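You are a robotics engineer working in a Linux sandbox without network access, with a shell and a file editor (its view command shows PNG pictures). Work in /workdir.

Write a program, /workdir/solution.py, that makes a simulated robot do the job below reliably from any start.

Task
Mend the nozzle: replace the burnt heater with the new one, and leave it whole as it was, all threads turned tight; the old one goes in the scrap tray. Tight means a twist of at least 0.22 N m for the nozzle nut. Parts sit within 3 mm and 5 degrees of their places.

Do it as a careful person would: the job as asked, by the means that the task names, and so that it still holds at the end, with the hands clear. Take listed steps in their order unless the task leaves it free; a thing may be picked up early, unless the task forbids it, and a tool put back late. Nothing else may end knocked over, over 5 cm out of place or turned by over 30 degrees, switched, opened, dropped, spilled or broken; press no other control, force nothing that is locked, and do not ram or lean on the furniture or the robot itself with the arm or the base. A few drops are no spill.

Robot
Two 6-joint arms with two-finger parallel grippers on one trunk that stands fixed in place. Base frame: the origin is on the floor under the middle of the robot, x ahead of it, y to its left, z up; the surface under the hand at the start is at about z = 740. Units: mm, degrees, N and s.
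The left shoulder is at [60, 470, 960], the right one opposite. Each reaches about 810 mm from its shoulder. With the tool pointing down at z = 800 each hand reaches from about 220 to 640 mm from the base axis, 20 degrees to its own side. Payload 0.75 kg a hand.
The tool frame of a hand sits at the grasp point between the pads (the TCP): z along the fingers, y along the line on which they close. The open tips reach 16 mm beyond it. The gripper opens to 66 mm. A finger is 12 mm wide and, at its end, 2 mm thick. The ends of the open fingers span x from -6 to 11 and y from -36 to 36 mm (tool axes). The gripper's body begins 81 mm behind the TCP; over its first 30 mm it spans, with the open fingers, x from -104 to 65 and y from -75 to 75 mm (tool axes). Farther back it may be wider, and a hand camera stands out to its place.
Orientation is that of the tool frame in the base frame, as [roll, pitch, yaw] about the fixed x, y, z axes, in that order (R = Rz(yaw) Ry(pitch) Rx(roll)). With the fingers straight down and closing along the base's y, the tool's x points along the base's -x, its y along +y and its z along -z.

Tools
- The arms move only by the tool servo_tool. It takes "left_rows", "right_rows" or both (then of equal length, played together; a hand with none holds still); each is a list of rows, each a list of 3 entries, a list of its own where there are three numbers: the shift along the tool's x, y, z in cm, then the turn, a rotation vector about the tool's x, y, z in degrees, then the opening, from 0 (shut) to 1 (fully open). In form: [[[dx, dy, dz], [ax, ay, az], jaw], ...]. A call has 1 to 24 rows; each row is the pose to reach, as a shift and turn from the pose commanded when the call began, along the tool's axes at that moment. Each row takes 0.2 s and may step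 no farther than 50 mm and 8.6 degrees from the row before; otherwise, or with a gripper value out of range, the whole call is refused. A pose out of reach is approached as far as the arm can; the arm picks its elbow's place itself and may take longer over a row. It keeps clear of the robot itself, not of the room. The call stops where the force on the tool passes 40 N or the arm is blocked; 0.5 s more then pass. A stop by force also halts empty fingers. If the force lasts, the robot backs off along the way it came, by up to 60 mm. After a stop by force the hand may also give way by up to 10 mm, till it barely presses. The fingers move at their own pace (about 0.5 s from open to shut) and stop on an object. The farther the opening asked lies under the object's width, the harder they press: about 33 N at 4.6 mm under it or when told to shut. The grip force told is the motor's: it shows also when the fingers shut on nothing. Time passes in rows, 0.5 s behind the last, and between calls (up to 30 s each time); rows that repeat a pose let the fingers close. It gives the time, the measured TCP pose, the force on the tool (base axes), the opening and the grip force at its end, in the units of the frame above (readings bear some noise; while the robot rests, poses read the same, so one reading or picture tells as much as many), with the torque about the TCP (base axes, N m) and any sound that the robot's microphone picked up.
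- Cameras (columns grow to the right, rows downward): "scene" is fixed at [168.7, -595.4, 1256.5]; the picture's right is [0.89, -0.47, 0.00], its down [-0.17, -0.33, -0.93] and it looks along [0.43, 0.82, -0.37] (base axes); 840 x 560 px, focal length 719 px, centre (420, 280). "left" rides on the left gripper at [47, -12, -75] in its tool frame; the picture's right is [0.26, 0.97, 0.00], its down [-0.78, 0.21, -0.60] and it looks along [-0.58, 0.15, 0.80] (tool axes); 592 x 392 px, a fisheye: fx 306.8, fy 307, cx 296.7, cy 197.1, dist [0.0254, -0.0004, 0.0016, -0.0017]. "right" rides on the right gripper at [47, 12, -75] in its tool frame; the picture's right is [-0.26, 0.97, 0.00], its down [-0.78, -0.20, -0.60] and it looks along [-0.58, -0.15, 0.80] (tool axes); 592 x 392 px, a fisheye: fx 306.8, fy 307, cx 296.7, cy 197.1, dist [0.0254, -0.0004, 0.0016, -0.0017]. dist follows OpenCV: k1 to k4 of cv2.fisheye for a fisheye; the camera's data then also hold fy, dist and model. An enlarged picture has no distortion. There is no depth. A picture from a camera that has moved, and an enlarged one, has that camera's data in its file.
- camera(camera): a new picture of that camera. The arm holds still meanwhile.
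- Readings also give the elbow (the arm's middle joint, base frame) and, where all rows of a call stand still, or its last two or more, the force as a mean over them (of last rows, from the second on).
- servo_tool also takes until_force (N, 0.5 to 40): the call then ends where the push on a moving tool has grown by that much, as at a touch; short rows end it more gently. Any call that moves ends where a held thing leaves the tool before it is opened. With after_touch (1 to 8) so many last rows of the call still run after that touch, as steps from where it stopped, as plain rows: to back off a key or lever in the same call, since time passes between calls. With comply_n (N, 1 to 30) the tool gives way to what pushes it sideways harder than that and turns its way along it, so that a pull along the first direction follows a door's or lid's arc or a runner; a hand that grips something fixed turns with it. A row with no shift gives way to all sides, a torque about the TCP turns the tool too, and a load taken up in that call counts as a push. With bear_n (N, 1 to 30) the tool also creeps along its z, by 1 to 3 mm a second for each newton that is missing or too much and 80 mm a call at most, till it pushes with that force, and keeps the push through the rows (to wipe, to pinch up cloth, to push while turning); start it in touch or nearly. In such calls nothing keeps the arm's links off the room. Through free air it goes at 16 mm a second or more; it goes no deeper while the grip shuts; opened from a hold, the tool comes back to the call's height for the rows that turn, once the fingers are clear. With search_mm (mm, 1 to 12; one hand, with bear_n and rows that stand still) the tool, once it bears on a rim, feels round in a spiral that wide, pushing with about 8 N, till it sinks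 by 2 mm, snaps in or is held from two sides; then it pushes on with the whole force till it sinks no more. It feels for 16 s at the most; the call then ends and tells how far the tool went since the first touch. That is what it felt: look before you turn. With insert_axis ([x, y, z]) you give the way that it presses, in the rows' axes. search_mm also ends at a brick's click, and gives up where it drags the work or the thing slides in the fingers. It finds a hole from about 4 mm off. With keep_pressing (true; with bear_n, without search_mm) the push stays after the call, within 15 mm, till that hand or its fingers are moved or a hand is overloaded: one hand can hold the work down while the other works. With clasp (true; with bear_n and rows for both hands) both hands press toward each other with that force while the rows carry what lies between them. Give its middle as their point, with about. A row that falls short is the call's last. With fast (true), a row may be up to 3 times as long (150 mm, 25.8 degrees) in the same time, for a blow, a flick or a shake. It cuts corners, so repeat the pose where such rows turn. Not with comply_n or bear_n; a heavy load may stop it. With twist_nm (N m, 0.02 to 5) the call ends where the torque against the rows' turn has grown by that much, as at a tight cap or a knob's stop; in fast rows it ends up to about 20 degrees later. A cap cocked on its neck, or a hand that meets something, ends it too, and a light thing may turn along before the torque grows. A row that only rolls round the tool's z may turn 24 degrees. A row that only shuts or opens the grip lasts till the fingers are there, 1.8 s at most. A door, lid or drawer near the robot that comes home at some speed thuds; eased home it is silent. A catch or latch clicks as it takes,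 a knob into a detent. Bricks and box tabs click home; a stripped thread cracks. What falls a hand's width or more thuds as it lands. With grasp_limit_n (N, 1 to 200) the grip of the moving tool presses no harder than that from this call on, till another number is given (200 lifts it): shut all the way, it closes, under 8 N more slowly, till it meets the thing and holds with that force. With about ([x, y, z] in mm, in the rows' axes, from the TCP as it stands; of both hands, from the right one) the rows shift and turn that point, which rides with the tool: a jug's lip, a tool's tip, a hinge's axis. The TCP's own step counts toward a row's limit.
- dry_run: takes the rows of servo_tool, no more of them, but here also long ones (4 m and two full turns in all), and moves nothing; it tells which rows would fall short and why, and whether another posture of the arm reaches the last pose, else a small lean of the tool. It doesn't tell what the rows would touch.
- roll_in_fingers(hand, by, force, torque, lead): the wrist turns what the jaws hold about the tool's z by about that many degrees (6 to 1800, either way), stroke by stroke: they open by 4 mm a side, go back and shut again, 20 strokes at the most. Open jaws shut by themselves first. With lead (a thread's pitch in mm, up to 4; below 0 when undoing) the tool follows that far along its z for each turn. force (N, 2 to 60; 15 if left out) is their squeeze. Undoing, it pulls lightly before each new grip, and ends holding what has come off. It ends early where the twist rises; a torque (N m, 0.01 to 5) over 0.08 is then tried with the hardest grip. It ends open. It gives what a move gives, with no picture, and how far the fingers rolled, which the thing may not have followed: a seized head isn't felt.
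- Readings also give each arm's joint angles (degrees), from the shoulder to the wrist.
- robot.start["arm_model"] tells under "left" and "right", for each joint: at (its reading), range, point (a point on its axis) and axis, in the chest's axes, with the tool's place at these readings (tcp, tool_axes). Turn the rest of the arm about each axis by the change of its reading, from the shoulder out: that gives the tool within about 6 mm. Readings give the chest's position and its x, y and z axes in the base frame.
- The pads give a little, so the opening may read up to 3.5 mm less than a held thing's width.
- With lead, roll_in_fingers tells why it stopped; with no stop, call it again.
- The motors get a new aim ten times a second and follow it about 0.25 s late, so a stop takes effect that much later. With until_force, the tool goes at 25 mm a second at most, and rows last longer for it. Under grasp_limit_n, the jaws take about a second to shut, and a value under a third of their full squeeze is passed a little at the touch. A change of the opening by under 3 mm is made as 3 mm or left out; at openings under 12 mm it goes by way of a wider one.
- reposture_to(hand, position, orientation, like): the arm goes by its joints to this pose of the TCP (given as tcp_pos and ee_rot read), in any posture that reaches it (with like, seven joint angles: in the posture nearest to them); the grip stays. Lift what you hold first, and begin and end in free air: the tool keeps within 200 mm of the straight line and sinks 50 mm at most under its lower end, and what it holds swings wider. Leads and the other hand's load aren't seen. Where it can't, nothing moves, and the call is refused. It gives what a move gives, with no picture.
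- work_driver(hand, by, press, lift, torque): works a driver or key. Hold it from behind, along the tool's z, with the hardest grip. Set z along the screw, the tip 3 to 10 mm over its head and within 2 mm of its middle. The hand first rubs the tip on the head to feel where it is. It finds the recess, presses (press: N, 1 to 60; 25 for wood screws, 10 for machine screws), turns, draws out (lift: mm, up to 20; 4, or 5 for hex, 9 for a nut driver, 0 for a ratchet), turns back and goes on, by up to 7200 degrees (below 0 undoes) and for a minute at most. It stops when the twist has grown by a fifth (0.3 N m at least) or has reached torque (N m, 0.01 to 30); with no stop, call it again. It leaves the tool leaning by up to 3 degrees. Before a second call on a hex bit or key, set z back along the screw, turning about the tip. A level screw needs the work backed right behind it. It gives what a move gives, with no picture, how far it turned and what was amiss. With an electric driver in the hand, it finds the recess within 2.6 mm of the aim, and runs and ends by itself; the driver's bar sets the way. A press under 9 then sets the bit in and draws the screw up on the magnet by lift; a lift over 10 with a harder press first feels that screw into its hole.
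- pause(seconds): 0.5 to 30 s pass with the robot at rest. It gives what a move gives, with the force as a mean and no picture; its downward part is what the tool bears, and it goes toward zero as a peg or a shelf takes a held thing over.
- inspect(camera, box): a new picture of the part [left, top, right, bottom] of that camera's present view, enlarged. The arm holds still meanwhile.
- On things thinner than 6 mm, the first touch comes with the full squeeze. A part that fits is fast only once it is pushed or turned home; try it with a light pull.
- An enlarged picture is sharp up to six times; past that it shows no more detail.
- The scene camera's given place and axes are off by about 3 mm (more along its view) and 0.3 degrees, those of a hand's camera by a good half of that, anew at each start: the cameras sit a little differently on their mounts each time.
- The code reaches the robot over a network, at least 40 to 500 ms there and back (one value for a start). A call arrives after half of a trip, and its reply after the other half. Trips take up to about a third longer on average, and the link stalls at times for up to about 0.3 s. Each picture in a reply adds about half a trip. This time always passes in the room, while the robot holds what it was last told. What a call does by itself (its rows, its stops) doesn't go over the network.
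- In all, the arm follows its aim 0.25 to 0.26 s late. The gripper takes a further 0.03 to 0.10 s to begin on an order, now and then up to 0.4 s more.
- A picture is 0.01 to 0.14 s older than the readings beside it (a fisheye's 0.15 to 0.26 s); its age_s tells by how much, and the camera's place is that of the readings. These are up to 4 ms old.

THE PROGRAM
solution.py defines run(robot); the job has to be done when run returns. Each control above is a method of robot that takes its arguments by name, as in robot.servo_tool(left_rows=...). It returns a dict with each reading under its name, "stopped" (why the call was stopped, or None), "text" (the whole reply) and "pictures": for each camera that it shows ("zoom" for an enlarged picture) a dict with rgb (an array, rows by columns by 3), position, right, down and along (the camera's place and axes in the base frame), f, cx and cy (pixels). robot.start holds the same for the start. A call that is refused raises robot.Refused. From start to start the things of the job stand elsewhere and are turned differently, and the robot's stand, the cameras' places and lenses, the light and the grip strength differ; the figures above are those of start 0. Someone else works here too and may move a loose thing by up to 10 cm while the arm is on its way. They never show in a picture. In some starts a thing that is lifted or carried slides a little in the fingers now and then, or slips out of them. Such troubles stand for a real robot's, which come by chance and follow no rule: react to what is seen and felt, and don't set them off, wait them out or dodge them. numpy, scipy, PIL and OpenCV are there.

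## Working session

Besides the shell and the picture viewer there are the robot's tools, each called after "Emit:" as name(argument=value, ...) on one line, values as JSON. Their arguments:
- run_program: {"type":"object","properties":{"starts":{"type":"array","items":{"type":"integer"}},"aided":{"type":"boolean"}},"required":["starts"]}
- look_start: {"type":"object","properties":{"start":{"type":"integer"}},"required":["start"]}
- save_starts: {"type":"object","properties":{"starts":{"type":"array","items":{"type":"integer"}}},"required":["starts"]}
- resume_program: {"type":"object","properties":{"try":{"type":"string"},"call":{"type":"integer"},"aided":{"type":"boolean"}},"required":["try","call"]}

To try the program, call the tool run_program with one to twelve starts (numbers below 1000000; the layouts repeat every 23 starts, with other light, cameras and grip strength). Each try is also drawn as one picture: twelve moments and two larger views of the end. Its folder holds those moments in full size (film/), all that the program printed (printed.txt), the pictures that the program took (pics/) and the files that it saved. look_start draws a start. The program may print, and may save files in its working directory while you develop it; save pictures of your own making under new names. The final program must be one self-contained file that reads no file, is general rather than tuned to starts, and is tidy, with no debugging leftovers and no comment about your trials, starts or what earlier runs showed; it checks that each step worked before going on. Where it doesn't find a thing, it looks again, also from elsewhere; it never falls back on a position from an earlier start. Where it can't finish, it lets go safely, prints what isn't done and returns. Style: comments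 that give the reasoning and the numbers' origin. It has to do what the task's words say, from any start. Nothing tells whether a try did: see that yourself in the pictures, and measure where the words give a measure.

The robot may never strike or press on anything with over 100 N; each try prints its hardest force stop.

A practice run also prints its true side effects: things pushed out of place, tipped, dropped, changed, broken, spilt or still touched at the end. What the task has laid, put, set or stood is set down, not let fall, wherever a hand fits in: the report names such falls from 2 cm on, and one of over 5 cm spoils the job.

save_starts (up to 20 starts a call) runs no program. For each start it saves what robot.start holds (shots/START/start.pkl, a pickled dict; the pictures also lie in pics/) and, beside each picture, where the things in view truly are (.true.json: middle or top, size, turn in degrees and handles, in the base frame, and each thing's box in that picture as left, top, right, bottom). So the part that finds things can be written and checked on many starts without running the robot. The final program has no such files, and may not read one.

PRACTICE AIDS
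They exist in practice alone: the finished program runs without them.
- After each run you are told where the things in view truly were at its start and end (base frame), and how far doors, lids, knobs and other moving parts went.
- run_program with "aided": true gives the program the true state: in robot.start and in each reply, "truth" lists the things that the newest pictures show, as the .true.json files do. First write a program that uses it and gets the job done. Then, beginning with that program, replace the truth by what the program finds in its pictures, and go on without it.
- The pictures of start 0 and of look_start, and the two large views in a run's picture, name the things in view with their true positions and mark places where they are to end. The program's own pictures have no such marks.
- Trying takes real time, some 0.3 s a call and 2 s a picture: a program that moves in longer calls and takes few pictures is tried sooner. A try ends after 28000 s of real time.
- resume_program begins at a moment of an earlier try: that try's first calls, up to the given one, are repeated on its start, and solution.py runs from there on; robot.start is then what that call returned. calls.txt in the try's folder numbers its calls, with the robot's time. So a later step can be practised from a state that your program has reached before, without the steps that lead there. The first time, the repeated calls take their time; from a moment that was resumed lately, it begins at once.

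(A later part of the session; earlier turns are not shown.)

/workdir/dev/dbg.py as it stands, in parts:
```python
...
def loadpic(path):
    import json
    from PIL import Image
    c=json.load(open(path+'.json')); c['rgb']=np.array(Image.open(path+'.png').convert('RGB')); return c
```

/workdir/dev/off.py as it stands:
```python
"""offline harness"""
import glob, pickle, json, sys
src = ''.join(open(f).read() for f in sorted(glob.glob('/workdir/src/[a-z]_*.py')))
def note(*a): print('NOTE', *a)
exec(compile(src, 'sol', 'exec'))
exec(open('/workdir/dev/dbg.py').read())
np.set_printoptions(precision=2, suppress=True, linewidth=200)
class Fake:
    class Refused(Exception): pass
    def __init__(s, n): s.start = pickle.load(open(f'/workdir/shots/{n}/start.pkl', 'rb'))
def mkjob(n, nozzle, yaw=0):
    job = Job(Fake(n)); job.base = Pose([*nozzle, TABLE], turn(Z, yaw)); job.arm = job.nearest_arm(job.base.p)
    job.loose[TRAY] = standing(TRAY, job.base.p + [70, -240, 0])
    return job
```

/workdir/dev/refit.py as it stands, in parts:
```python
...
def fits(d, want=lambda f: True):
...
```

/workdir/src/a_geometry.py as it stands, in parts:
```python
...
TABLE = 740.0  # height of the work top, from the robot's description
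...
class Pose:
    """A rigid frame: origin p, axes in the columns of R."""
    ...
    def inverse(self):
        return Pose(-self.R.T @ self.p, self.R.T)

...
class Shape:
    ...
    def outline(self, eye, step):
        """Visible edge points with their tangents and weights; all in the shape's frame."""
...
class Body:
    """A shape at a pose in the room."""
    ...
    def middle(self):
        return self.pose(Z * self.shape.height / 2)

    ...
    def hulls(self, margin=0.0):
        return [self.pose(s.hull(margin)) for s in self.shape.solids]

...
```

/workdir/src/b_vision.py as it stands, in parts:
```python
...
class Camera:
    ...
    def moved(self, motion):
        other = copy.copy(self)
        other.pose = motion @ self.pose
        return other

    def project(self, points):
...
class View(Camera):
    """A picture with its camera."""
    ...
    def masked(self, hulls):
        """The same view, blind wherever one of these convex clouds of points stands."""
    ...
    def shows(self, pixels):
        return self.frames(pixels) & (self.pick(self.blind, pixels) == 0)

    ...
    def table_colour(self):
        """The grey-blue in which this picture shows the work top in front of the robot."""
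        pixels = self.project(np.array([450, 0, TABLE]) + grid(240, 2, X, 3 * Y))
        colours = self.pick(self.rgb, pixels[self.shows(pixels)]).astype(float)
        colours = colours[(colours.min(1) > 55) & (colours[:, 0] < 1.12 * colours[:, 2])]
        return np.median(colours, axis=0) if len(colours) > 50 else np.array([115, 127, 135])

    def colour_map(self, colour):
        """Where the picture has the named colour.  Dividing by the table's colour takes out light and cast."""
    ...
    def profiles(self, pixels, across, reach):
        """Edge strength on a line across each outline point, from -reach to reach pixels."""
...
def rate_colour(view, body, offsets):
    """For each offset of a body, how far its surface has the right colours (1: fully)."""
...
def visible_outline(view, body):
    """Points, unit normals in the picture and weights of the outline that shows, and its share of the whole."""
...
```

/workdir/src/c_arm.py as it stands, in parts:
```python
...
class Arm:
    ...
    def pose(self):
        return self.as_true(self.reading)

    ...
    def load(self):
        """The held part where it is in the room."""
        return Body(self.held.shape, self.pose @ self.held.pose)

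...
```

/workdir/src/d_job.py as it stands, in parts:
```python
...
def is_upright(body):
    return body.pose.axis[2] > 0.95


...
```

```bash
cd /workdir; cat dev/refit.py; ls /tmp/*.py; cat /tmp/t6.py; cat /tmp/t13.py; cat /tmp/t14.py; ls runs/017_start7 runs/018_start7; cat runs/018_start7/printed.txt | head -60
```

```text
"""load the saved fits of a run"""
exec(open('/workdir/dev/off.py').read())
import hashlib, os
SHAPES = {s.name: s for s in (NUT, COVER, OLD_HEATER, NEW_HEATER, TRAY)}
def fits(d, want=lambda f: True):
    idx = d + '/md5.pkl'
    if not os.path.exists(idx):
        from PIL import Image
        pickle.dump({hashlib.md5(np.ascontiguousarray(np.asarray(Image.open(p))[..., :3]).tobytes()).hexdigest(): p for p in glob.glob(d + '/pics/*.png')}, open(idx, 'wb'))
    pics = pickle.load(open(idx, 'rb'))
    for p in sorted(glob.glob(d + '/f*.pkl')):
        f = pickle.load(open(p, 'rb'))
        if not want(f) or f['md5'] not in pics: continue
        view = View(loadpic(pics[f['md5']][:-4])); view.pose = Pose(*f['pose']); view.blind = cv2.imdecode(f['blind'], 0)
        shape = SHAPES.get(f['shape'])
        if shape is None:
            solids = []
            for v in f['solids']:
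                s = Solid(1, 0, 1); vars(s).update(v); solids.append(s)
            shape = Shape(f['shape'], solids)
        yield p, f, view, shape
/tmp/a.py
/tmp/b.py
/tmp/c.py
/tmp/d.py
/tmp/e.py
/tmp/e2.py
/tmp/e3.py
/tmp/e4.py
/tmp/e5.py
/tmp/e6.py
/tmp/sum.py
/tmp/t1.py
/tmp/t10.py
/tmp/t11.py
/tmp/t12.py
/tmp/t13.py
/tmp/t14.py
/tmp/t2.py
/tmp/t3.py
/tmp/t4.py
/tmp/t5.py
/tmp/t6.py
/tmp/t7.py
/tmp/t8.py
/tmp/t9.py
exec(open('/workdir/dev/off.py').read())
import time
rng = np.random.default_rng(int(sys.argv[1]))
def mk(n, noz):
    job = mkjob(n, noz); job.stack = {OLD_HEATER: RING_TOP}
    def spots(shape, middle):
        cost = lambda place: spread(place, middle) + 2 * max(0, 400 - spread(place, job.nearest_arm(place).shoulder))
        places = middle + grid(200, 25)
        room = np.min([b.distance(places + 5 * Z) for b in job.bodies([shape])], axis=0)
        return sorted([p for p in places[room > 70] if 300 < p[0] < 680], key=cost)
    job.spots = spots
    return job
res = collections.Counter()
for trial in range(int(sys.argv[2])):
    n, noz = [(0,(490,200)),(1,(490,100)),(10,(540,150)),(2,(490,-100)),(7,(490,-150))][trial % 5]
    job = mk(n, noz); shape = [COVER, NUT, NEW_HEATER][trial % 3]
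    for other in (NUT, COVER):
        if other is not shape: job.loose[other] = job.parking(other)[0]
    while True:
        p = (job.base.p + job.yard) / 2 + [*rng.normal(0, 90, 2), 0]
        body = lying(shape, p, rng.uniform(0, 360)) if rng.random() < .8 else standing(shape, p).flipped()
        if p[0] > 200 and min(b.distance(body.points()).min() for b in job.bodies()) > 1: break
    b0 = body; path = []; t = time.time()
    if shape is not NUT: job.stack = {}
    goals = [job.on_post(shape, SEAT[shape])]
    if shape in HEATERS and body.pose.axis[2] < -.9: body = body.flipped()
    try:
        for k in range(6):
            job.loose[shape] = body
            c = job.next_carry(body, goals); path.append((c.arm.side[0], round(angle_between(c.grip.pose.axis, -Z)))); job.arm = c.arm
            body = c.goal
            if c.goal is goals[0]: break
        else: path.append('LOOP')
    except Trouble as e: path.append('FAIL')
    res[len(path) if path[-1] not in ('FAIL','LOOP') else path[-1]] += 1
    if path[-1] in ('FAIL','LOOP'): print(noz, shape.name, b0.middle, b0.pose.axis, f'r={spread(b0.middle, job.nearest_arm(job.base.p).shoulder):.0f} rel={bearing(b0.pose.axis)-job.nearest_arm(job.base.p).heading(b0.middle):.0f}', path, f'{time.time()-t:.1f}s', flush=True)
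print(res)
exec(open('/workdir/dev/refit.py').read())
res = []
for d in sys.argv[2:]:
    for p, f, view, shape in fits(d, lambda f: f['result'][2] > 0.3 and f['shape'] not in ('nozzle', 'scrap tray')):
        old = Body(shape, Pose(*f['result'][:2]))
        new, s = best_fit(view, [Body(shape, Pose(*g)) for g in f['guesses']], f['slack'], f['leeway'], f['needed'])
        if new is None: new = old
        res.append((p, f['who'], shape.name, old.middle, old.pose.axis, f['result'][2], s, new.middle - old.middle, angle_between(new.pose.axis, old.pose.axis), new.pose.axis))
pickle.dump(res, open(sys.argv[1], 'wb'))
import pickle, numpy as np, collections
np.set_printoptions(precision=2, suppress=True, linewidth=200)
R=pickle.load(open('/tmp/r1.pkl','rb'))+pickle.load(open('/tmp/r2.pkl','rb'))
G=collections.defaultdict(list)
for p,who,name,pos,ax,s0,s,d,a,ax2 in R:
    if abs(ax[2])<0.5 and 'measure' not in who:
        if max(s,s0)>0.47: print(p[5:-4],who,name,pos.round(),'%.2f %.2f'%(s0,s),d)
    else: G[who,name, bool(ax[2]>0)].append([s0,s,np.hypot(*d[:2]),d[2],a,np.degrees(np.arccos(abs(ax[2]))),np.degrees(np.arccos(min(1,abs(ax2[2]))))])
for k,v in sorted(G.items()): v=np.array(v); print(*k,len(v),'\n     min',v.min(0),'med',np.median(v,0),'max',v.max(0))
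runs/017_start7:
calls.txt
dry.pkl
film
film.png
lag.txt
log.txt
pics
printed.txt
solution.py

runs/018_start7:
calls.txt
film
film.png
lag.txt
log.txt
pics
printed.txt
solution.py
plain miss [-0.3 -0.3 -0.3] [ 0.06 -0.08 -0.1 ]
plain miss [-0.1 -0.3 -0.2] [-0.15 -0.13 -0.03]
plain miss [ 0.   0.  -0.7] [-0.15 -0.13 -0.03]
plain miss [-0.1  0.1 -0.2] [-0.  -0.   0.3]
asked [ 360. -200.  960.] got [ 357.5 -201.8  953. ] None []
repo miss [2.1 1.6 5.5] [ 0.66 -0.63 -0.  ]
repo miss [2.  1.4 5.6] [ 0.44 -0.68 -0.12]
repo miss [2.7 2.  6.2] [ 0.78 -0.78 -0.08]
repo miss [2.1 2.2 5.2] [ 0.58 -0.69 -0.  ]
asked [ 360. -200.  860.] got [ 354.4 -203.3  856.5] None []
repo down miss [2.4 1.4 5.7] [ 0.93 -0.79 -0.1 ]
repo down miss [2.7 1.9 6.5] [ 0.71 -0.84 -0.  ]
repo down miss [2.4 2.5 6.7] [ 0.56 -0.97 -0.13]
repo down miss [1.4 1.5 4.4] [ 0.39 -0.46 -0.1 ]
asked [ 243.2 -169.   888.1] got [ 238.4 -173.8  872.2] None []
short, repo miss [2.6 2.1 5.7] [ 0.95 -0.51 -0.1 ]
short, repo miss [1.6 0.8 6. ] [ 0.51 -0.61  0.3 ]
short, repo miss [2.1 2.  6.4] [ 0.7  -0.98 -0.02]
short, repo miss [1.7 1.5 5.6] [ 0.56 -0.83  0.2 ]
stopped in row 2 (right hand): the force on the tool changed by as much as was asked; the commanded pose now lies on the row's line, as far along as the tool got
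force miss [ 1.5  0.5 -0.2] [ 0.28 -0.02 -0.5 ]
force miss [ 1.2 -2.1 -1.1] [-0.08 -0.06 -0.32]
force miss [ 2.1 -1.3 -0.6] [ 0.05 -0.22 -0.42]
force miss [ 1.4  0.2 -0.7] [ 0.06 -0.08 -0.4 ]
```

```bash
cd /workdir; cat dev/e12.py; cat dev/e11.py | head -60; cat dev/dbg.py; grep -n "STOPPED\|TEXT" runs/016_start*/log.txt | cut -c1-420 | head -50
```

```text
def _run(robot):
    job = Job(robot)
    for job.arm in sorted(job.arms, key=lambda arm: abs(arm.pose.p[1])): job.rest()
    arm = job.arm = job.arms[1]
    def test(name):
        for g in (Pose([330, -200, 900], hand_turn(40, 0)), Pose([400, -200, 850], hand_turn(40, 10)), Pose([400, -200, 820], hand_turn(40, 10)), Pose([330, -200, 900], hand_turn(40, 0))):
            arm.move(g); print(name, 'miss', g.p - arm.pose.p, rotvec(g.R @ arm.pose.R.T))
    def repo(pose):
        r = robot.reposture_to(hand='right', position=pose.p.tolist(), orientation=Rotation.from_matrix(pose.R).as_euler('xyz', degrees=True).tolist())
        arm.note(r); print('asked', pose.p, 'got', arm.reading.p, r['stopped'], [l for l in r['text'].split('\n') if ':' not in l[:22]]); arm.command = pose
    test('plain')
    repo(Pose([360, -200, 960], hand_turn(40, 0))); test('repo')
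    repo(Pose([360, -200, 860], hand_turn(40, 0))); test('repo down')
    arm.move(Pose([170, -150, 800], hand_turn(70, 0)))
    repo(arm.reading.shifted([20, 0, 60])); test('short, repo')
    arm.move(Pose([170, -150, 800], hand_turn(70, 0)))
    r = robot.servo_tool(right_rows=[[[0, 0, -k * .4], [0, 0, 0], 1.0] for k in range(1, 10)], until_force=0.5); print(r['stopped']); arm.note(r); arm.command = arm.reading
    test('force')


def _run(robot):
    job = Job(robot)
    for job.arm in sorted(job.arms, key=lambda arm: abs(arm.pose.p[1])): job.rest()
    arm = job.arm = job.arms[1]
    arm.move(Pose([400, -200, 1000], hand_turn(40, 0)))
    rng = np.random.default_rng(0); out = []; shown = 0
    while len(out) < 260:
        tool = Pose([rng.uniform(170, 340), rng.uniform(-420, 200), rng.uniform(752, 800)], hand_turn(rng.uniform(0, 360), rng.uniform(-52, 52)))
        if not arm.reaches(tool, 0) or tool(HAND_HULL)[:, 2].min() < TABLE + 2: continue
        up = tool.shifted(150 * Z)
        if not arm.reaches(up, 0): up = tool.shifted(80 * Z)
        if not arm.reaches(up, 0): continue
        a, b = arm.joints(arm.command), arm.aim(up)
        poses = [arm.pose_at(a + s * (b - a)) for s in np.arange(1, 9) / 8] + [tool]
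        rows = [[(s.p / 10).tolist(), rotvec(s.R).tolist(), 1.0] for s in (arm.command.inverse() @ p for p in poses)]
        try: r = robot.dry_run(right_rows=rows)
        except robot.Refused as e: print('refused', e); continue
        if shown < 4 or (shown < 8 and 'short' in r['text']): print({k: v for k, v in r.items() if k != 'truth'}); shown += 1
        out.append((tool.p, tool.R, r['text']))
    pickle.dump(out, open('dry.pkl', 'wb'))
    # fall short, then resync
    arm.move(Pose([330, -200, 900], hand_turn(40, 0)))
    goal = Pose([170, -150, 800], hand_turn(70, 0))
    arm.move(goal); print('after short', arm.reading.p, arm.command.p)
    r = robot.reposture_to(hand='right', position=arm.reading.p.tolist(), orientation=Rotation.from_matrix(arm.reading.R).as_euler('xyz', degrees=True).tolist())
    print(r['text']); arm.command = arm.reading; arm.note(r)
    for g in (Pose([330, -200, 900], hand_turn(40, 0)), Pose([400, -200, 850], hand_turn(40, 10)), Pose([400, -200, 820], hand_turn(40, 10))):
        arm.move(g); print('miss', g.p - arm.pose.p, rotvec(g.R @ arm.pose.R.T))
    for k, (p, h, t) in enumerate([([330, -200, 1000], 60, -30), ([330, -100, 1000], 60, -30), ([450,-100,1050], 30, 5)]):
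        arm.move(Pose(p, hand_turn(h, t))); robot.camera(camera='right')
    robot.camera(camera='scene')
def draw(v,bodies,scale=1):
    im=v.rgb.copy(); im[v.blind>0]=(im[v.blind>0]*0.7+np.array([0,0,70])).astype(np.uint8)
    im=cv2.resize(im,None,fx=scale,fy=scale,interpolation=cv2.INTER_CUBIC)
    for k,b in enumerate(bodies):
        if b is None: continue
        P,T,W=b.shape.outline(b.pose.inverse()(v.pose.p),max(1.5,7/scale/v.scale(b.middle))); U=v.project(b.pose(P))
        for u in U[v.shows(U)]:
            cv2.circle(im,tuple(int(x) for x in ((u+.5)*scale-.5)*16),13,[(0,255,0),(255,0,255),(0,255,255),(255,255,0)][k%4],-1,cv2.LINE_AA,4)
    return im
def loadpic(path):
    import json
    from PIL import Image
    c=json.load(open(path+'.json')); c['rgb']=np.array(Image.open(path+'.png').convert('RGB')); return c
runs/016_start11/log.txt:82:[249s #92] STOPPED stopped in row 14 (left hand): the held thing left the tool; the commanded pose is now the measured one ['left_ft_force: [0.6, 0.4, -2.5]', 'left_opening: 0.0', 'left_gripper_force: 22.5', 'right_ft_force: [-0.4, 0.4, -0.9]', 'right_opening: 65.9', 'right_gripper_force: 0.1']
runs/016_start11/log.txt:340:[880s #334] STOPPED stopped in row 14 (left hand): the torque grew by the amount asked; the commanded pose is now the measured one ['left_ft_force: [3.6, -4.1, 5.2]', 'left_opening: 32.6', 'left_gripper_force: 30.1', 'right_ft_force: [0.0, -0.3, -1.0]', 'right_opening: 65.9', 'right_gripper_force: 0.0']
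runs/016_start12/log.txt:338:[741s #341] STOPPED stopped in row 14 (left hand): the torque grew by the amount asked; the commanded pose is now the measured one ['left_ft_force: [1.7, -0.6, 1.4]', 'left_opening: 32.4', 'left_gripper_force: 33.2', 'right_ft_force: [0.5, 0.4, 0.4]', 'right_opening: 66.0', 'right_gripper_force: 0.1']
runs/016_start15/log.txt:309:[719s #305] STOPPED stopped in row 14 (left hand): the torque grew by the amount asked; the commanded pose is now the measured one ['left_ft_force: [-2.3, 1.6, -0.9]', 'left_opening: 32.5', 'left_gripper_force: 33.3', 'right_ft_force: [0.4, -0.5, 0.2]', 'right_opening: 65.9', 'right_gripper_force: 0.1']
runs/016_start16/log.txt:142:[333s #153] STOPPED stopped in row 6 (right hand): the held thing left the tool; the commanded pose is now the measured one ['left_ft_force: [0.4, 0.0, 2.5]', 'left_opening: 65.8', 'left_gripper_force: 0.0', 'right_ft_force: [0.0, 0.8, 0.6]', 'right_opening: 0.0', 'right_gripper_force: 23.9']
runs/016_start16/log.txt:434:[877s #431] STOPPED stopped in row 15 (left hand): the torque grew by the amount asked; the commanded pose is now the measured one ['left_ft_force: [-2.7, 1.9, -4.5]', 'left_opening: 32.2', 'left_gripper_force: 32.1', 'right_ft_force: [-0.1, 0.7, 0.8]', 'right_opening: 65.5', 'right_gripper_force: 0.0']
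runs/016_start18/log.txt:308:[689s #300] STOPPED stopped in row 13 (left hand): the torque grew by the amount asked; the commanded pose is now the measured one ['left_ft_force: [2.5, -2.6, 2.4]', 'left_opening: 32.3', 'left_gripper_force: 32.9', 'right_ft_force: [-0.6, 0.4, -0.3]', 'right_opening: 65.9', 'right_gripper_force: 0.1']
runs/016_start19/log.txt:295:[623s #289] STOPPED stopped in row 15 (left hand): the torque grew by the amount asked; the commanded pose is now the measured one ['left_ft_force: [0.4, -1.3, 3.5]', 'left_opening: 32.4', 'left_gripper_force: 33.1', 'right_ft_force: [0.5, -0.5, -0.6]', 'right_opening: 66.0', 'right_gripper_force: 0.1']
runs/016_start2/log.txt:384:[874s #377] STOPPED stopped in row 15 (right hand): the torque grew by the amount asked; the commanded pose is now the measured one ['left_ft_force: [0.3, 0.7, 0.0]', 'left_opening: 65.6', 'left_gripper_force: 0.0', 'right_ft_force: [-2.0, -0.9, -0.7]', 'right_opening: 32.4', 'right_gripper_force: 33.1']
runs/016_start7/log.txt:194:[469s #196] STOPPED stopped in row 6 (right hand): the held thing left the tool; the commanded pose is now the measured one ['left_ft_force: [0.0, -0.3, -0.3]', 'left_opening: 65.8', 'left_gripper_force: 0.0', 'right_ft_force: [-1.1, 0.2, -3.3]', 'right_opening: 0.0', 'right_gripper_force: 22.2']
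runs/016_start7/log.txt:229:[542s #229] TEXT ["right hand out of reach, approached as far as the arm can: row 8 (row 8: the arm would meet the robot's body; short by 14.0 mm and 1.0 degrees)"]
runs/016_start7/log.txt:231:[545s #230] TEXT ["right hand out of reach, approached as far as the arm can: row 8 (row 8: the arm would meet the robot's body; short by 8.0 mm and 0.0 degrees)"]
runs/016_start7/log.txt:233:[548s #231] TEXT ["right hand out of reach, approached as far as the arm can: row 13 (row 13: the arm would meet the robot's body; short by 4.0 mm and 0.0 degrees)"]
runs/016_start7/log.txt:235:[553s #232] TEXT ["right hand out of reach, approached as far as the arm can: row 19 (row 19: the arm would meet the robot's body; short by 6.0 mm and 0.0 degrees)"]
runs/016_start7/log.txt:237:[559s #234] TEXT ["right hand out of reach, approached as far as the arm can: row 22 (row 22: the arm would meet the robot's body; short by 5.0 mm and 0.0 degrees)"]
runs/016_start7/log.txt:239:[567s #237] TEXT ["right hand out of reach, approached as far as the arm can: row 2 (row 2: the arm would meet the robot's body; short by 6.0 mm and 0.0 degrees)"]
runs/016_start7/log.txt:241:[575s #239] TEXT ["right hand out of reach, approached as far as the arm can: row 5 (row 5: the arm would meet the robot's body; short by 4.0 mm and 0.0 degrees)"]
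runs/016_start7/log.txt:244:[581s #243] TEXT ['right hand out of reach, approached as far as the arm can: row 2 (row 2: the arm is stretched; short by 47.0 mm and 2.0 degrees)']
runs/016_start7/log.txt:246:[583s #245] TEXT ['right hand out of reach, approached as far as the arm can: row 1 (row 1: joint 5 at its end (1 is at the shoulder); short by 5.0 mm and 3.0 degrees)']
runs/016_start7/log.txt:276:[680s #284] TEXT ['right hand out of reach, approached as far as the arm can: row 4 (row 4: joint 5 at its end (1 is at the shoulder); short by 3.0 mm and 3.0 degrees)']
runs/016_start7/log.txt:280:[683s #286] TEXT ['right hand out of reach, approached as far as the arm can: row 1 (row 1: joint 5 at its end (1 is at the shoulder); short by 38.0 mm and 3.0 degrees)']
runs/016_start7/log.txt:285:[686s #288] TEXT ['right hand out of reach, approached as far as the arm can: row 1 (row 1: joint 5 at its end (1 is at the shoulder); short by 43.0 mm and 7.0 degrees)']
runs/016_start7/log.txt:311:[768s #321] TEXT ['right hand out of reach, approached as far as the arm can: row 10 (row 10: joint 5 at its end (1 is at the shoulder); short by 3.0 mm and 5.0 degrees)']
runs/016_start7/log.txt:315:[773s #324] TEXT ['right hand out of reach, approached as far as the arm can: row 3 (row 3: joint 2 at its end (1 is at the shoulder); short by 23.0 mm and 5.0 degrees)']
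runs/016_start7/log.txt:319:[776s #326] TEXT ['right hand out of reach, approached as far as the arm can: row 1 (row 1: joint 2, 5 at its end (1 is at the shoulder); short by 17.0 mm and 5.0 degrees)']
runs/016_start7/log.txt:321:[781s #328] TEXT ['right hand out of reach, approached as far as the arm can: row 3 (row 3: joint 2, 5 at its end (1 is at the shoulder); short by 26.0 mm and 4.0 degrees)']
runs/016_start7/log.txt:323:[784s #330] TEXT ['right hand out of reach, approached as far as the arm can: row 1 (row 1: joint 2, 5 at its end (1 is at the shoulder); short by 30.0 mm and 5.0 degrees)']
runs/016_start7/log.txt:326:[807s #336] STOPPED stopped in row 10 (right hand): the force on the tool passed its limit at 42 N (the readings are from after the stop); the commanded pose is now the measured one ['left_ft_force: [0.0, -0.3, 0.1]', 'left_opening: 65.8', 'left_gripper_force: 0.1', 'right_ft_force: [0.0, 0.2, -1.6]', 'right_opening: 56.6', 'right_gripper_force: 0.0', 'stopped in row 10 (right hand): the f
runs/016_start7/log.txt:334:[844s #347] TEXT ["right hand out of reach, approached as far as the arm can: row 10 (row 10: the arm would meet the robot's body; short by 4.0 mm and 2.0 degrees)"]
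runs/016_start7/log.txt:338:[849s #349] TEXT ["right hand out of reach, approached as far as the arm can: row 9 (row 9: the arm would meet the robot's body; short by 6.0 mm and 1.0 degrees)"]
runs/016_start7/log.txt:340:[852s #350] TEXT ["right hand out of reach, approached as far as the arm can: row 13 (row 13: the arm would meet the robot's body; short by 6.0 mm and 1.0 degrees)"]
runs/016_start7/log.txt:342:[857s #351] TEXT ["right hand out of reach, approached as far as the arm can: row 20 (row 20: the arm would meet the robot's body; short by 8.0 mm and 1.0 degrees)"]
runs/016_start7/log.txt:344:[860s #353] TEXT ['right hand out of reach, approached as far as the arm can: row 5 (row 5: joint 5 at its end (1 is at the shoulder); short by 22.0 mm and 5.0 degrees)']
runs/016_start7/log.txt:346:[863s #355] TEXT ['right hand out of reach, approached as far as the arm can: row 1 (row 1: joint 5 at its end (1 is at the shoulder); short by 30.0 mm and 5.0 degrees)']
runs/016_start7/log.txt:347:[867s #356] TEXT ["right hand out of reach, approached as far as the arm can: row 20 (row 20: the arm would meet the robot's body; short by 6.0 mm and 1.0 degrees)"]
runs/016_start7/log.txt:349:[874s #358] TEXT ["right hand out of reach, approached as far as the arm can: row 21 (row 21: the arm would meet the robot's body; short by 7.0 mm and 1.0 degrees)"]
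runs/016_start7/log.txt:351:[876s #360] TEXT ['right hand out of reach, approached as far as the arm can: row 3 (row 3: joint 5 at its end (1 is at the shoulder); short by 4.0 mm and 1.0 degrees)']
runs/016_start7/log.txt:354:[881s #363] TEXT ['right hand out of reach, approached as far as the arm can: row 1 (row 1: joint 5 at its end (1 is at the shoulder); short by 28.0 mm and 5.0 degrees)']
runs/016_start7/log.txt:356:[884s #365] TEXT ['right hand out of reach, approached as far as the arm can: row 1 (row 1: joint 5 at its end (1 is at the shoulder); short by 36.0 mm and 3.0 degrees)']
runs/016_start7/log.txt:378:[927s #384] TEXT ["right hand out of reach, approached as far as the arm can: row 19 (row 19: the arm would meet the robot's body; short by 36.0 mm and 6.0 degrees)"]
runs/016_start7/log.txt:380:[935s #387] TEXT ["right hand out of reach, approached as far as the arm can: row 21 (row 21: the arm would meet the robot's body; short by 28.0 mm and 4.0 degrees)"]
runs/016_start7/log.txt:383:[953s #393] TEXT ['right hand out of reach, approached as far as the arm can: row 11 (row 11: joint 6 at its end (1 is at the shoulder); short by 7.0 mm and 3.0 degrees)']
runs/016_start7/log.txt:385:[959s #396] TEXT ['right hand out of reach, approached as far as the arm can: row 5 (row 5: joint 6 at its end (1 is at the shoulder); short by 4.0 mm and 1.0 degrees)']
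runs/016_start7/log.txt:410:[1067s #436] TEXT ["right hand out of reach, approached as far as the arm can: row 6 (row 6: the arm would meet the robot's body; short by 7.0 mm and 2.0 degrees)"]
```

```bash
cd /workdir; cat /tmp/t10.py; echo ------; cat /tmp/t11.py; echo ------; cat /tmp/t12.py; python3 /tmp/t14.py | head -70
```

```text
exec(open('/workdir/dev/refit.py').read())
def matches(view, body):
    scale = view.scale(body.middle); blur = max(0.22 * scale, 1.0)
    points, across, weights, share = visible_outline(view, body)
    pixels, reach = view.project(body.pose(points)), int(3 * blur) + 2
    profile = view.profiles(pixels, across, reach)
    a, b, c = profile[:, :-2], profile[:, 1:-1], profile[:, 2:]
    peak = (b > a) & (b >= c) & (b > 0.012)
    where = np.arange(1 - reach, reach) + np.where(peak, (a - c) / np.minimum(a - 2 * b + c, -1e-9) / 2, 0)
    match = (np.where(peak, b / (b + 0.04), 0) * np.exp(-0.5 * (where / blur) ** 2)).max(1)
    P, T, W = body.shape.outline(body.pose.inverse()(view.pose.p), max(0.8, 3 / scale))
    px = view.project(body.pose(P)); seen = view.shows(px) & (W > 0)
    out = [float((match * weights).sum() / weights.sum() * min(1, share / f['needed']) ** 2)]
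    for r in (1.0, 2.0):
        d = np.linalg.norm(px[:, None] - px, axis=2)
        w = W / np.exp(-0.5 * (d / (r * scale)) ** 2).sum(1)
        sh = w[seen].sum() / w.sum(); w = w[seen]
        out.append(float((match * w).sum() / w.sum() * min(1, sh / f['needed']) ** 2))
    return np.array(out) * rate_colour(view, body, np.zeros((1, 3)))[0]
res = []
for d in sys.argv[2:]:
    for p, f, view, shape in fits(d, lambda f: f['result'][2] > 0.3):
        body = Body(shape, Pose(*f['result'][:2]))
        res.append((p, f['who'], shape.name, body.pose.p, body.pose.axis, f['result'][2], matches(view, body)))
pickle.dump(res, open(sys.argv[1], 'wb'))
------
import pickle, numpy as np, collections
np.set_printoptions(precision=2, suppress=True, linewidth=200)
R=pickle.load(open('/tmp/r1.pkl','rb'))+pickle.load(open('/tmp/r2.pkl','rb'))
G=collections.defaultdict(list)
for p,who,name,pos,ax,s,m in R:
    if abs(ax[2])<0.5 and 'measure' not in who:
        if s>0.47: print(p[5:-4],who,name,pos.round(),round(s,2),m)
    else: G[who,name, bool(ax[2]>0)].append(m)
for k,v in sorted(G.items()): v=np.array(v); print(k,len(v),'min',v.min(0),'med',np.median(v,0),'max',v.max(0))
------
exec(open('/workdir/dev/refit.py').read())
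from PIL import Image
k=0
for p, f, view, shape in fits('runs/016_start11', lambda f: f['who']=='sight<examine' and f['result'][1][2,2]>0.9):
    body = Body(shape, Pose(*f['result'][:2]))
    b2, s2 = refine(view, body, 0.6, np.ones(6)*1e-2, 0.6)
    print(p, f['shape'], round(f['result'][2],2), 'scale %.1f'%view.scale(body.middle), view.focal, view.centre, 'stiff %.2f'%refine(view, body, 0.6, np.ones(6)*1e12, 0.6)[1], 'free %.2f'%s2, b2.middle-body.middle, rotvec(b2.pose.R@body.pose.R.T))
016_start7/f054 sight<search cover tube [357. 282. 759.] 0.48 0.48 [-0. -0.  0.]
016_start7/f061 sight<search cover tube [ 299. -104.  758.] 0.58 0.58 [ 0.    0.   -0.01]
016_start7/f062 sight<examine cover tube [ 300. -104.  756.] 0.60 0.60 [ 0.01  0.   -0.02]
016_start7/f063 examine<search cover tube [ 299. -104.  758.] 0.52 0.52 [-0.02 -0.01  0.15]
016_start7/f066 sight<search cover tube [357. 282. 759.] 0.48 0.48 [-0.   -0.01 -0.  ]
016_start7/f073 sight<examine cover tube [673.  15. 752.] 0.40 0.49 [ -1.43   2.11 -11.46]
016_start7/f074 examine<search cover tube [672.  15. 753.] 0.47 0.51 [ 7.96  5.25 -8.2 ]
016_start7/f076 sight<examine cover tube [ 299. -111.  763.] 0.72 0.72 [ 0. -0. -0.]
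016_start7/f077 examine<confirm cover tube [ 299. -111.  763.] 0.54 0.54 [ 0. -0. -0.]
016_start7/f078 sight<examine cover tube [ 300. -111.  763.] 0.75 0.75 [-0. -0. -0.]
016_start7/f079 examine<confirm cover tube [ 300. -111.  763.] 0.54 0.54 [-0. -0.  0.]
016_start7/f083 sight<search cover tube [ 297. -110.  759.] 0.64 0.64 [ 0.  0. -0.]
016_start7/f084 sight<examine cover tube [ 297. -111.  758.] 0.61 0.62 [-0.3   0.13  0.4 ]
016_start7/f089 sight<search cover tube [654.   8. 759.] 0.47 0.47 [ 0.1  -0.03  0.01]
016_start7/f090 sight<examine cover tube [673.   8. 741.] 0.57 0.57 [ 0.04  0.   -0.02]
016_start7/f091 examine<search cover tube [674.   9. 740.] 0.50 0.50 [ 0.01  0.   -0.01]
016_start7/f100 sight<examine cover tube [ 287. -117.  761.] 0.69 0.69 [-0.  0.  0.]
016_start7/f101 examine<confirm cover tube [ 287. -116.  761.] 0.53 0.53 [-0.  0.  0.]
016_start7/f111 sight<search cover tube [ 299. -108.  755.] 0.66 0.66 [ 0.  0. -0.]
016_start7/f112 sight<examine cover tube [ 299. -108.  755.] 0.62 0.62 [-0.07 -0.01  0.07]
016_start7/f113 examine<search cover tube [ 299. -107.  755.] 0.50 0.50 [-0.02 -0.    0.02]
016_start7/f120 sight<examine cover tube [666.  15. 747.] 0.54 0.48 [-40.9  -11.63  17.02]
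016_start7/f121 examine<search cover tube [686.  19. 738.] 0.53 0.52 [-19.09  -3.09   7.96]
016_start7/f122 sight<examine cover tube [ 294. -111.  767.] 0.69 0.69 [0.   0.01 0.01]
016_start7/f123 examine<confirm cover tube [ 294. -111.  767.] 0.48 0.48 [-0.  0.  0.]
016_start7/f124 sight<examine cover tube [ 290. -111.  769.] 0.73 0.73 [0. 0. 0.]
016_start7/f125 examine<confirm cover tube [ 290. -110.  769.] 0.53 0.53 [0. 0. 0.]
016_start7/f126 sight<examine cover tube [ 296. -105.  762.] 0.68 0.67 [ 0. -0. -0.]
016_start7/f128 sight<examine cover tube [ 298. -103.  763.] 0.71 0.71 [-0. -0. -0.]
016_start7/f129 examine<confirm cover tube [ 298. -102.  763.] 0.50 0.50 [-0.01  0.01  0.01]
016_start7/f131 sight<search cover tube [ 680. -164.  759.] 0.55 0.55 [ 0.32 -0.   -0.09]
016_start7/f134 sight<search cover tube [ 782. -167.  759.] 0.54 0.55 [-0.14  0.    0.03]
016_start7/f139 sight<examine cover tube [625.  74. 758.] 0.47 0.47 [ 0.11  0.03 -0.04]
016_start7/f140 examine<search cover tube [600.  65. 767.] 0.46 0.49 [ 42.48  14.37 -15.51]
016_start7/f149 examine<search cover tube [655. -86. 751.] 0.49 0.49 [ 0.12  0.01 -0.04]
016_start16/f043 sight<search burnt heater [447. 226. 755.] 0.55 0.55 [ 0.02 -0.01 -0.05]
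016_start16/f044 sight<examine burnt heater [452. 226. 744.] 0.60 0.59 [-9.47  1.05 18.22]
016_start16/f046 sight<search burnt heater [265. 202. 757.] 0.63 0.63 [ 0. -0. -0.]
016_start16/f047 sight<examine burnt heater [265. 202. 758.] 0.66 0.62 [ 0.08 -0.13 -0.89]
016_start16/f054 sight<search burnt heater [440. 226. 756.] 0.56 0.55 [ 0.17 -0.07 -0.29]
016_start16/f055 sight<examine burnt heater [443. 227. 762.] 0.60 0.60 [ 3.4  -0.38 -6.5 ]
016_start16/f056 sight<examine burnt heater [268. 209. 752.] 0.66 0.65 [-0.    0.01 -0.03]
016_start16/f057 sight<examine burnt heater [270. 210. 753.] 0.71 0.71 [-0.01  0.03 -0.1 ]
016_start2/f062 sight<search cover tube [ 819. -168.  760.] 0.52 0.52 [ 0.01 -0.04  0.03]
016_start2/f063 sight<examine cover tube [ 843. -165.  744.] 0.58 0.58 [-0.47 -0.11  0.35]
016_start2/f064 examine<search cover tube [ 839. -166.  746.] 0.57 0.57 [ 0.09  0.02 -0.07]
016_start2/f068 sight<search cover tube [ 795. -173.  759.] 0.51 0.50 [-0.21 -0.16  0.18]
015_start8/f078 sight<examine nozzle nut [ 832. -105.  752.] 0.61 0.65 [ -2.15  -5.28 -22.09]
015_start10/f004 sight<search new heater [631. 505. 755.] 0.49 0.49 [-0.  0. -0.]
015_start10/f006 sight<search new heater [632. 488. 755.] 0.49 0.49 [ 0.   -0.02  0.  ]
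examine<confirm cover tube False 14 
     min [ 0.33  0.35  0.1  -5.52  0.02  0.19  0.12] med [ 0.41  0.41  1.17 -1.66  0.23  0.49  0.45] max [0.44 0.43 4.34 5.37 0.72 1.01 1.03]
examine<confirm nozzle nut False 20 
     min [ 0.53  0.54  0.02 -2.17  0.    0.24  0.08] med [ 0.59  0.59  0.55 -0.36  0.27  1.27  1.22] max [0.61 0.61 1.51 1.59 4.75 4.83 4.79]
examine<search cover tube False 1 
     min [ 0.53  0.53  0.22 -2.29  0.3   0.22  0.14] med [ 0.53  0.53  0.22 -2.29  0.3   0.22  0.14] max [ 0.53  0.53  0.22 -2.29  0.3   0.22  0.14]
examine<search nozzle nut False 1 
     min [ 0.64  0.64  0.03 -0.07  0.22 11.95 11.88] med [ 0.64  0.64  0.03 -0.07  0.22 11.95 11.88] max [ 0.64  0.64  0.03 -0.07  0.22 11.95 11.88]
find_on_post<locate cover tube True 1 
     min [0.67 0.67 0.   0.   0.   0.4  0.4 ] med [0.67 0.67 0.   0.   0.   0.4  0.4 ] max [0.67 0.67 0.   0.   0.   0.4  0.4 ]
find_on_post<nut_height nozzle nut True 33 
     min [ 0.65  0.65  0.   -0.17  0.    0.21  0.2 ] med [0.7  0.7  0.   0.   0.   0.38 0.38] max [0.74 0.74 0.12 0.01 0.3  2.87 2.88]
find_on_post<thread_on cover tube True 6 
     min [ 0.56  0.56  0.   -0.    0.    0.2   0.2 ] med [ 0.63  0.63  0.   -0.    0.    0.31  0.31] max [0.67 0.67 0.01 0.04 0.01 0.82 0.82]
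find_on_post<thread_on new heater True 7 
     min [ 0.53  0.53  0.   -0.02  0.    0.12  0.13] med [0.57 0.56 0.01 0.   0.   0.18 0.18] max [0.6  0.6  0.27 0.42 0.07 0.19 0.25]
find_on_post<thread_on nozzle nut True 6 
     min [ 0.67  0.67  0.   -0.    0.    0.2   0.2 ] med [ 0.7   0.7   0.   -0.    0.    0.27  0.27] max [0.72 0.72 0.   0.   0.   0.33 0.33]
measure_load<measure_load burnt heater False 1 
     min [ 0.82  0.82  0.   -0.    0.   89.15 89.15] med [ 0.82  0.82  0.   -0.    0.   89.15 89.15] max [ 0.82  0.82  0.   -0.    0.   89.15 89.15]Exception ignored on flushing sys.stdout:
BrokenPipeError: [Errno 32] Broken pipe
```

```bash
cd /workdir; cat > /tmp/t15.py <<'EOF'
exec(open('/workdir/dev/refit.py').read())
from scipy.spatial import cKDTree
def matches(view, body, needed):
    scale = view.scale(body.middle); blur = max(0.22 * scale, 1.0)
    points, across, weights, share = visible_outline(view, body)
    pixels, reach = view.project(body.pose(points)), int(3 * blur) + 2
    profile = view.profiles(pixels, across, reach)
    a, b, c = profile[:, :-2], profile[:, 1:-1], profile[:, 2:]
    peak = (b > a) & (b >= c) & (b > 0.012)
    where = np.arange(1 - reach, reach) + np.where(peak, (a - c) / np.minimum(a - 2 * b + c, -1e-9) / 2, 0)
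    match = (np.where(peak, b / (b + 0.04), 0) * np.exp(-0.5 * (where / blur) ** 2)).max(1)
    P, T, W = body.shape.outline(body.pose.inverse()(view.pose.p), max(0.8, 3 / scale))
    px = view.project(body.pose(P)); seen = view.shows(px) & (W > 0)
    fore = np.linalg.norm(view.project(body.pose(P + 0.1 * T)) - px, axis=1)
    d = np.linalg.norm(px[:, None] - px, axis=2)
    out = []
    for w in (W, W * fore, W / np.exp(-0.5 * (d / (1.0 * scale)) ** 2).sum(1), W / np.exp(-0.5 * (d / (2.5 * scale)) ** 2).sum(1)):
        sh = w[seen].sum() / w.sum(); w = w[seen]
        out.append(float((match * w).sum() / w.sum() * min(1, sh / needed) ** 2))
    return np.array(out) * rate_colour(view, body, np.zeros((1, 3)))[0]
for d in sys.argv[1:]:
    for p, f, view, shape in fits(d, lambda f: f['result'][2] > 0.45 and abs(f['result'][1][2,2]) < .5 and 'measure' not in f['who']):
        body = Body(shape, Pose(*f['result'][:2]))
        print(p[5:-4], f['who'], shape.name, body.middle.round(), 'dz %.0f' % (body.middle[2] - TABLE - shape.radius), matches(view, body, f['needed']), 'dist %.0f' % np.linalg.norm(view.pose.p - body.middle))
EOF
python3 /tmp/t15.py runs/016_start7 runs/016_start16 runs/016_start2 runs/016_start11 runs/015_start8 runs/015_start10 runs/015_start6
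```

```text
016_start7/f054 sight<search cover tube [357. 282. 759.] dz 0 [0.48 0.44 0.23 0.26] dist 583
016_start7/f061 sight<search cover tube [ 299. -104.  758.] dz -1 [0.58 0.58 0.55 0.55] dist 373
016_start7/f062 sight<examine cover tube [ 300. -104.  756.] dz -3 [0.59 0.61 0.61 0.61] dist 374
016_start7/f063 examine<search cover tube [ 299. -104.  758.] dz -1 [0.52 0.53 0.48 0.53] dist 372
016_start7/f066 sight<search cover tube [357. 282. 759.] dz -0 [0.47 0.45 0.24 0.27] dist 582
016_start7/f074 examine<search cover tube [672.  15. 753.] dz -6 [0.47 0.5  0.41 0.44] dist 587
016_start7/f076 sight<examine cover tube [ 299. -111.  763.] dz 4 [0.72 0.69 0.72 0.73] dist 180
016_start7/f077 examine<confirm cover tube [ 299. -111.  763.] dz 4 [0.54 0.47 0.44 0.46] dist 179
016_start7/f078 sight<examine cover tube [ 300. -111.  763.] dz 4 [0.75 0.73 0.74 0.75] dist 161
016_start7/f079 examine<confirm cover tube [ 300. -111.  763.] dz 4 [0.54 0.49 0.46 0.48] dist 161
016_start7/f083 sight<search cover tube [ 297. -110.  759.] dz -0 [0.64 0.65 0.65 0.65] dist 351
016_start7/f084 sight<examine cover tube [ 297. -111.  758.] dz -1 [0.6  0.61 0.62 0.63] dist 351
016_start7/f089 sight<search cover tube [654.   8. 759.] dz -0 [0.46 0.44 0.36 0.4 ] dist 624
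016_start7/f090 sight<examine cover tube [673.   8. 741.] dz -18 [0.57 0.59 0.51 0.55] dist 649
016_start7/f091 examine<search cover tube [674.   9. 740.] dz -19 [0.5  0.53 0.49 0.51] dist 651
016_start7/f100 sight<examine cover tube [ 287. -117.  761.] dz 2 [0.69 0.55 0.57 0.58] dist 275
016_start7/f101 examine<confirm cover tube [ 287. -116.  761.] dz 2 [0.53 0.51 0.49 0.52] dist 275
016_start7/f111 sight<search cover tube [ 299. -108.  755.] dz -4 [0.66 0.65 0.65 0.65] dist 319
016_start7/f112 sight<examine cover tube [ 299. -108.  755.] dz -4 [0.61 0.61 0.61 0.63] dist 319
016_start7/f113 examine<search cover tube [ 299. -107.  755.] dz -4 [0.5  0.53 0.54 0.57] dist 318
016_start7/f116 sight<examine cover tube [ 706. -210.  739.] dz -20 [0.45 0.49 0.5  0.55] dist 685
016_start7/f119 sight<search cover tube [622.   3. 759.] dz -0 [0.45 0.47 0.47 0.48] dist 606
016_start7/f120 sight<examine cover tube [666.  15. 747.] dz -12 [0.54 0.53 0.4  0.43] dist 653
016_start7/f121 examine<search cover tube [686.  19. 738.] dz -21 [0.53 0.53 0.44 0.46] dist 675
016_start7/f122 sight<examine cover tube [ 294. -111.  767.] dz 8 [0.68 0.69 0.7  0.71] dist 171
016_start7/f123 examine<confirm cover tube [ 294. -111.  767.] dz 8 [0.48 0.46 0.46 0.47] dist 171
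016_start7/f124 sight<examine cover tube [ 290. -111.  769.] dz 10 [0.72 0.72 0.72 0.72] dist 191
016_start7/f125 examine<confirm cover tube [ 290. -110.  769.] dz 10 [0.53 0.52 0.51 0.52] dist 191
016_start7/f126 sight<examine cover tube [ 296. -105.  762.] dz 3 [0.68 0.68 0.69 0.71] dist 178
016_start7/f127 examine<confirm cover tube [ 296. -105.  762.] dz 3 [0.47 0.45 0.44 0.45] dist 178
016_start7/f128 sight<examine cover tube [ 298. -103.  763.] dz 4 [0.71 0.72 0.73 0.74] dist 163
016_start7/f129 examine<confirm cover tube [ 298. -102.  763.] dz 4 [0.5  0.47 0.46 0.47] dist 163
016_start7/f131 sight<search cover tube [ 680. -164.  759.] dz -0 [0.55 0.52 0.24 0.28] dist 571
016_start7/f134 sight<search cover tube [ 782. -167.  759.] dz -0 [0.55 0.46 0.16 0.19] dist 671
016_start7/f138 sight<search cover tube [627.  74. 758.] dz -1 [0.45 0.46 0.4  0.4 ] dist 555
016_start7/f139 sight<examine cover tube [625.  74. 758.] dz -1 [0.47 0.47 0.4  0.4 ] dist 553
016_start7/f140 examine<search cover tube [600.  65. 767.] dz 8 [0.46 0.44 0.33 0.35] dist 525
016_start7/f149 examine<search cover tube [655. -86. 751.] dz -8 [0.49 0.52 0.5  0.51] dist 551
016_start16/f042 sight<examine burnt heater [481. 121. 718.] dz -37 [0.46 0.47 0.49 0.5 ] dist 492
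016_start16/f043 sight<search burnt heater [447. 226. 755.] dz -1 [0.55 0.57 0.6  0.6 ] dist 421
016_start16/f044 sight<examine burnt heater [452. 226. 744.] dz -11 [0.59 0.57 0.51 0.51] dist 432
016_start16/f046 sight<search burnt heater [265. 202. 757.] dz 2 [0.63 0.65 0.67 0.68] dist 369
016_start16/f047 sight<examine burnt heater [265. 202. 758.] dz 3 [0.59 0.6  0.61 0.62] dist 368
016_start16/f054 sight<search burnt heater [440. 226. 756.] dz 1 [0.54 0.57 0.6  0.61] dist 416
016_start16/f055 sight<examine burnt heater [443. 227. 762.] dz 7 [0.59 0.58 0.5  0.51] dist 411
016_start16/f056 sight<examine burnt heater [268. 209. 752.] dz -3 [0.65 0.66 0.67 0.66] dist 174
016_start16/f057 sight<examine burnt heater [270. 210. 753.] dz -3 [0.7  0.71 0.71 0.71] dist 144
016_start2/f062 sight<search cover tube [ 819. -168.  760.] dz 1 [0.51 0.53 0.53 0.52] dist 612
016_start2/f063 sight<examine cover tube [ 843. -165.  744.] dz -15 [0.58 0.57 0.45 0.49] dist 641
016_start2/f064 examine<search cover tube [ 839. -166.  746.] dz -13 [0.57 0.56 0.46 0.47] dist 636
016_start2/f068 sight<search cover tube [ 795. -173.  759.] dz -0 [0.52 0.51 0.54 0.52] dist 593
015_start8/f078 sight<examine nozzle nut [ 832. -105.  752.] dz -5 [0.61 0.6  0.19 0.2 ] dist 656
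015_start10/f004 sight<search new heater [631. 505. 755.] dz -0 [0.49 0.49 0.43 0.43] dist 1342
015_start10/f006 sight<search new heater [632. 488. 755.] dz -0 [0.48 0.51 0.5  0.5 ] dist 1327
```

```bash
cd /workdir; ls runs/016_start7/pics | head -20; cat > /tmp/t16.py <<'EOF'
exec(open('/workdir/dev/refit.py').read())
from PIL import Image
tiles=[]
for d in sys.argv[1:]:
    pics = None
    for p, f, view, shape in fits(d, lambda f: f['result'][2] > 0.42 and f['who'] in ('sight<search',) and f['shape'] != 'scrap tray'):
        pics = pics or pickle.load(open(d + '/md5.pkl', 'rb'))
        zoom = pics[f['md5']]; raw = View(loadpic(zoom[:-4])); motion = view.pose @ raw.pose.inverse()
        wides = [q for q in sorted(glob.glob(d + '/pics/*.png')) if q < zoom and 'zoom' not in q and np.linalg.norm(np.array(json.load(open(q[:-4] + '.json'))['position']) - raw.pose.p) < 3]
        if not wides: print('no wide', p); continue
        wide = View(loadpic(wides[-1][:-4])).moved(motion)
        body = Body(shape, Pose(*f['result'][:2]))
        ring = wide.masked(body.hulls(20)).blind > wide.masked(body.hulls(6)).blind
        print(p[5:-4], shape.name, body.middle.round(), 'up' if is_upright(body) else 'lying', '%.2f' % f['result'][2], 'dist %.0f' % np.linalg.norm(view.pose.p - body.middle), 'table %.2f' % wide.colour_map('table')[ring].mean(), wide.table_colour())
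EOF
python3 /tmp/t16.py runs/016_start* runs/015_start8 runs/015_start10 runs/015_start6
```

```text
000_left.json
000_left.png
000_right.json
000_right.png
000_scene.json
000_scene.png
006_scene.json
006_scene.png
007_scene.json
007_scene.png
008_zoom.json
008_zoom.png
009_zoom.json
009_zoom.png
010_scene.json
010_scene.png
011_zoom.json
011_zoom.png
012_zoom.json
012_zoom.png
016_start11/f004 new heater [420. 219. 775.] up 0.76 dist 732 table 0.88 [129. 146. 155.]
016_start12/f004 new heater [584. 109. 774.] up 0.74 dist 988 table 0.71 [114. 123. 130.]
016_start15/f004 new heater [567. 471. 755.] lying 0.55 dist 1367 table 0.84 [116. 130. 138.]
016_start15/f006 new heater [566. 470. 755.] lying 0.53 dist 1367 table 0.85 [116. 130. 138.]
016_start15/f008 new heater [390. 104. 771.] up 0.76 dist 978 table 0.99 [116. 130. 138.]
016_start16/f004 new heater [574. 259. 769.] up 0.75 dist 853 table 0.85 [103. 118. 126.]
016_start16/f006 new heater [573. 261. 771.] up 0.75 dist 850 table 0.85 [103. 118. 126.]
016_start16/f043 burnt heater [447. 226. 755.] lying 0.55 dist 421 table 0.69 [107. 124. 134.]
016_start16/f046 burnt heater [265. 202. 757.] lying 0.63 dist 369 table 0.73 [107. 124. 134.]
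016_start16/f054 burnt heater [440. 226. 756.] lying 0.56 dist 416 table 0.71 [107. 124. 134.]
016_start18/f006 new heater [546. 551. 755.] lying 0.44 dist 1553 table 0.96 [ 95. 110. 118.]
016_start18/f008 new heater [592. 158. 771.] up 0.66 dist 1308 table 0.55 [ 95. 110. 118.]
016_start18/f010 new heater [543. 547. 755.] lying 0.45 dist 1548 table 0.96 [ 95. 110. 118.]
016_start18/f012 new heater [592. 158. 771.] up 0.67 dist 1308 table 0.55 [ 95. 110. 118.]
016_start19/f006 new heater [587. 111. 775.] up 0.69 dist 967 table 0.82 [105. 111. 117.]
016_start2/f004 new heater [557.  43. 773.] up 0.70 dist 777 table 0.98 [113. 132. 143.]
016_start2/f058 cover tube [ 344. -284.  774.] up 0.66 dist 351 table 1.00 [137. 156. 167.]
016_start2/f062 cover tube [ 819. -168.  760.] lying 0.52 dist 612 table 0.11 [137. 156. 167.]
016_start2/f068 cover tube [ 795. -173.  759.] lying 0.51 dist 593 table 0.11 [137. 156. 167.]
016_start7/f004 new heater [529.  95. 771.] up 0.71 dist 883 table 0.89 [138. 153. 157.]
016_start7/f006 new heater [529.  95. 771.] up 0.69 dist 883 table 0.88 [138. 153. 157.]
016_start7/f054 cover tube [357. 282. 759.] lying 0.48 dist 583 table 0.58 [175. 177. 175.]
016_start7/f061 cover tube [ 299. -104.  758.] lying 0.58 dist 373 table 0.98 [175. 177. 175.]
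016_start7/f066 cover tube [357. 282. 759.] lying 0.48 dist 582 table 0.58 [175. 177. 175.]
016_start7/f072 cover tube [667.  11. 758.] lying 0.43 dist 578 table 0.63 [175. 177. 175.]
016_start7/f083 cover tube [ 297. -110.  759.] lying 0.64 dist 351 table 1.00 [161. 162. 160.]
016_start7/f089 cover tube [654.   8. 759.] lying 0.47 dist 624 table 0.40 [161. 162. 160.]
016_start7/f111 cover tube [ 299. -108.  755.] lying 0.66 dist 319 table 0.88 [160. 161. 159.]
016_start7/f119 cover tube [622.   3. 759.] lying 0.46 dist 606 table 0.48 [160. 161. 159.]
016_start7/f131 cover tube [ 680. -164.  759.] lying 0.55 dist 571 table 0.32 [148. 149. 147.]
016_start7/f134 cover tube [ 782. -167.  759.] lying 0.54 dist 671 table 0.30 [148. 149. 147.]
016_start7/f138 cover tube [627.  74. 758.] lying 0.45 dist 555 table 0.48 [148. 149. 147.]
015_start8/f004 new heater [484. 115. 773.] up 0.67 dist 1152 table 0.87 [107. 121. 127.]
015_start8/f006 new heater [484. 115. 773.] up 0.68 dist 1152 table 0.88 [107. 121. 127.]
015_start8/f072 nozzle nut [ 340. -229.  752.] up 0.60 dist 375 table 1.00 [135. 141. 143.]
015_start8/f077 nozzle nut [ 814. -106.  757.] lying 0.43 dist 639 table 0.07 [135. 141. 143.]
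015_start10/f004 new heater [631. 505. 755.] lying 0.49 dist 1342 table 1.00 [82. 85. 85.]
015_start10/f006 new heater [632. 488. 755.] lying 0.49 dist 1327 table 0.98 [82. 85. 85.]
015_start10/f008 new heater [451.  69. 771.] up 0.71 dist 932 table 1.00 [82. 85. 85.]
015_start6/f004 new heater [496. 283. 771.] up 0.74 dist 1454 table 0.70 [102. 116. 116.]
015_start6/f006 new heater [496. 283. 771.] up 0.74 dist 1454 table 0.71 [102. 116. 116.]
015_start6/f040 burnt heater [365.  19. 775.] up 0.66 dist 377 table 1.00 [121. 136. 140.]
no wide runs/015_start6/f044.pkl
no wide runs/015_start6/f047.pkl
```

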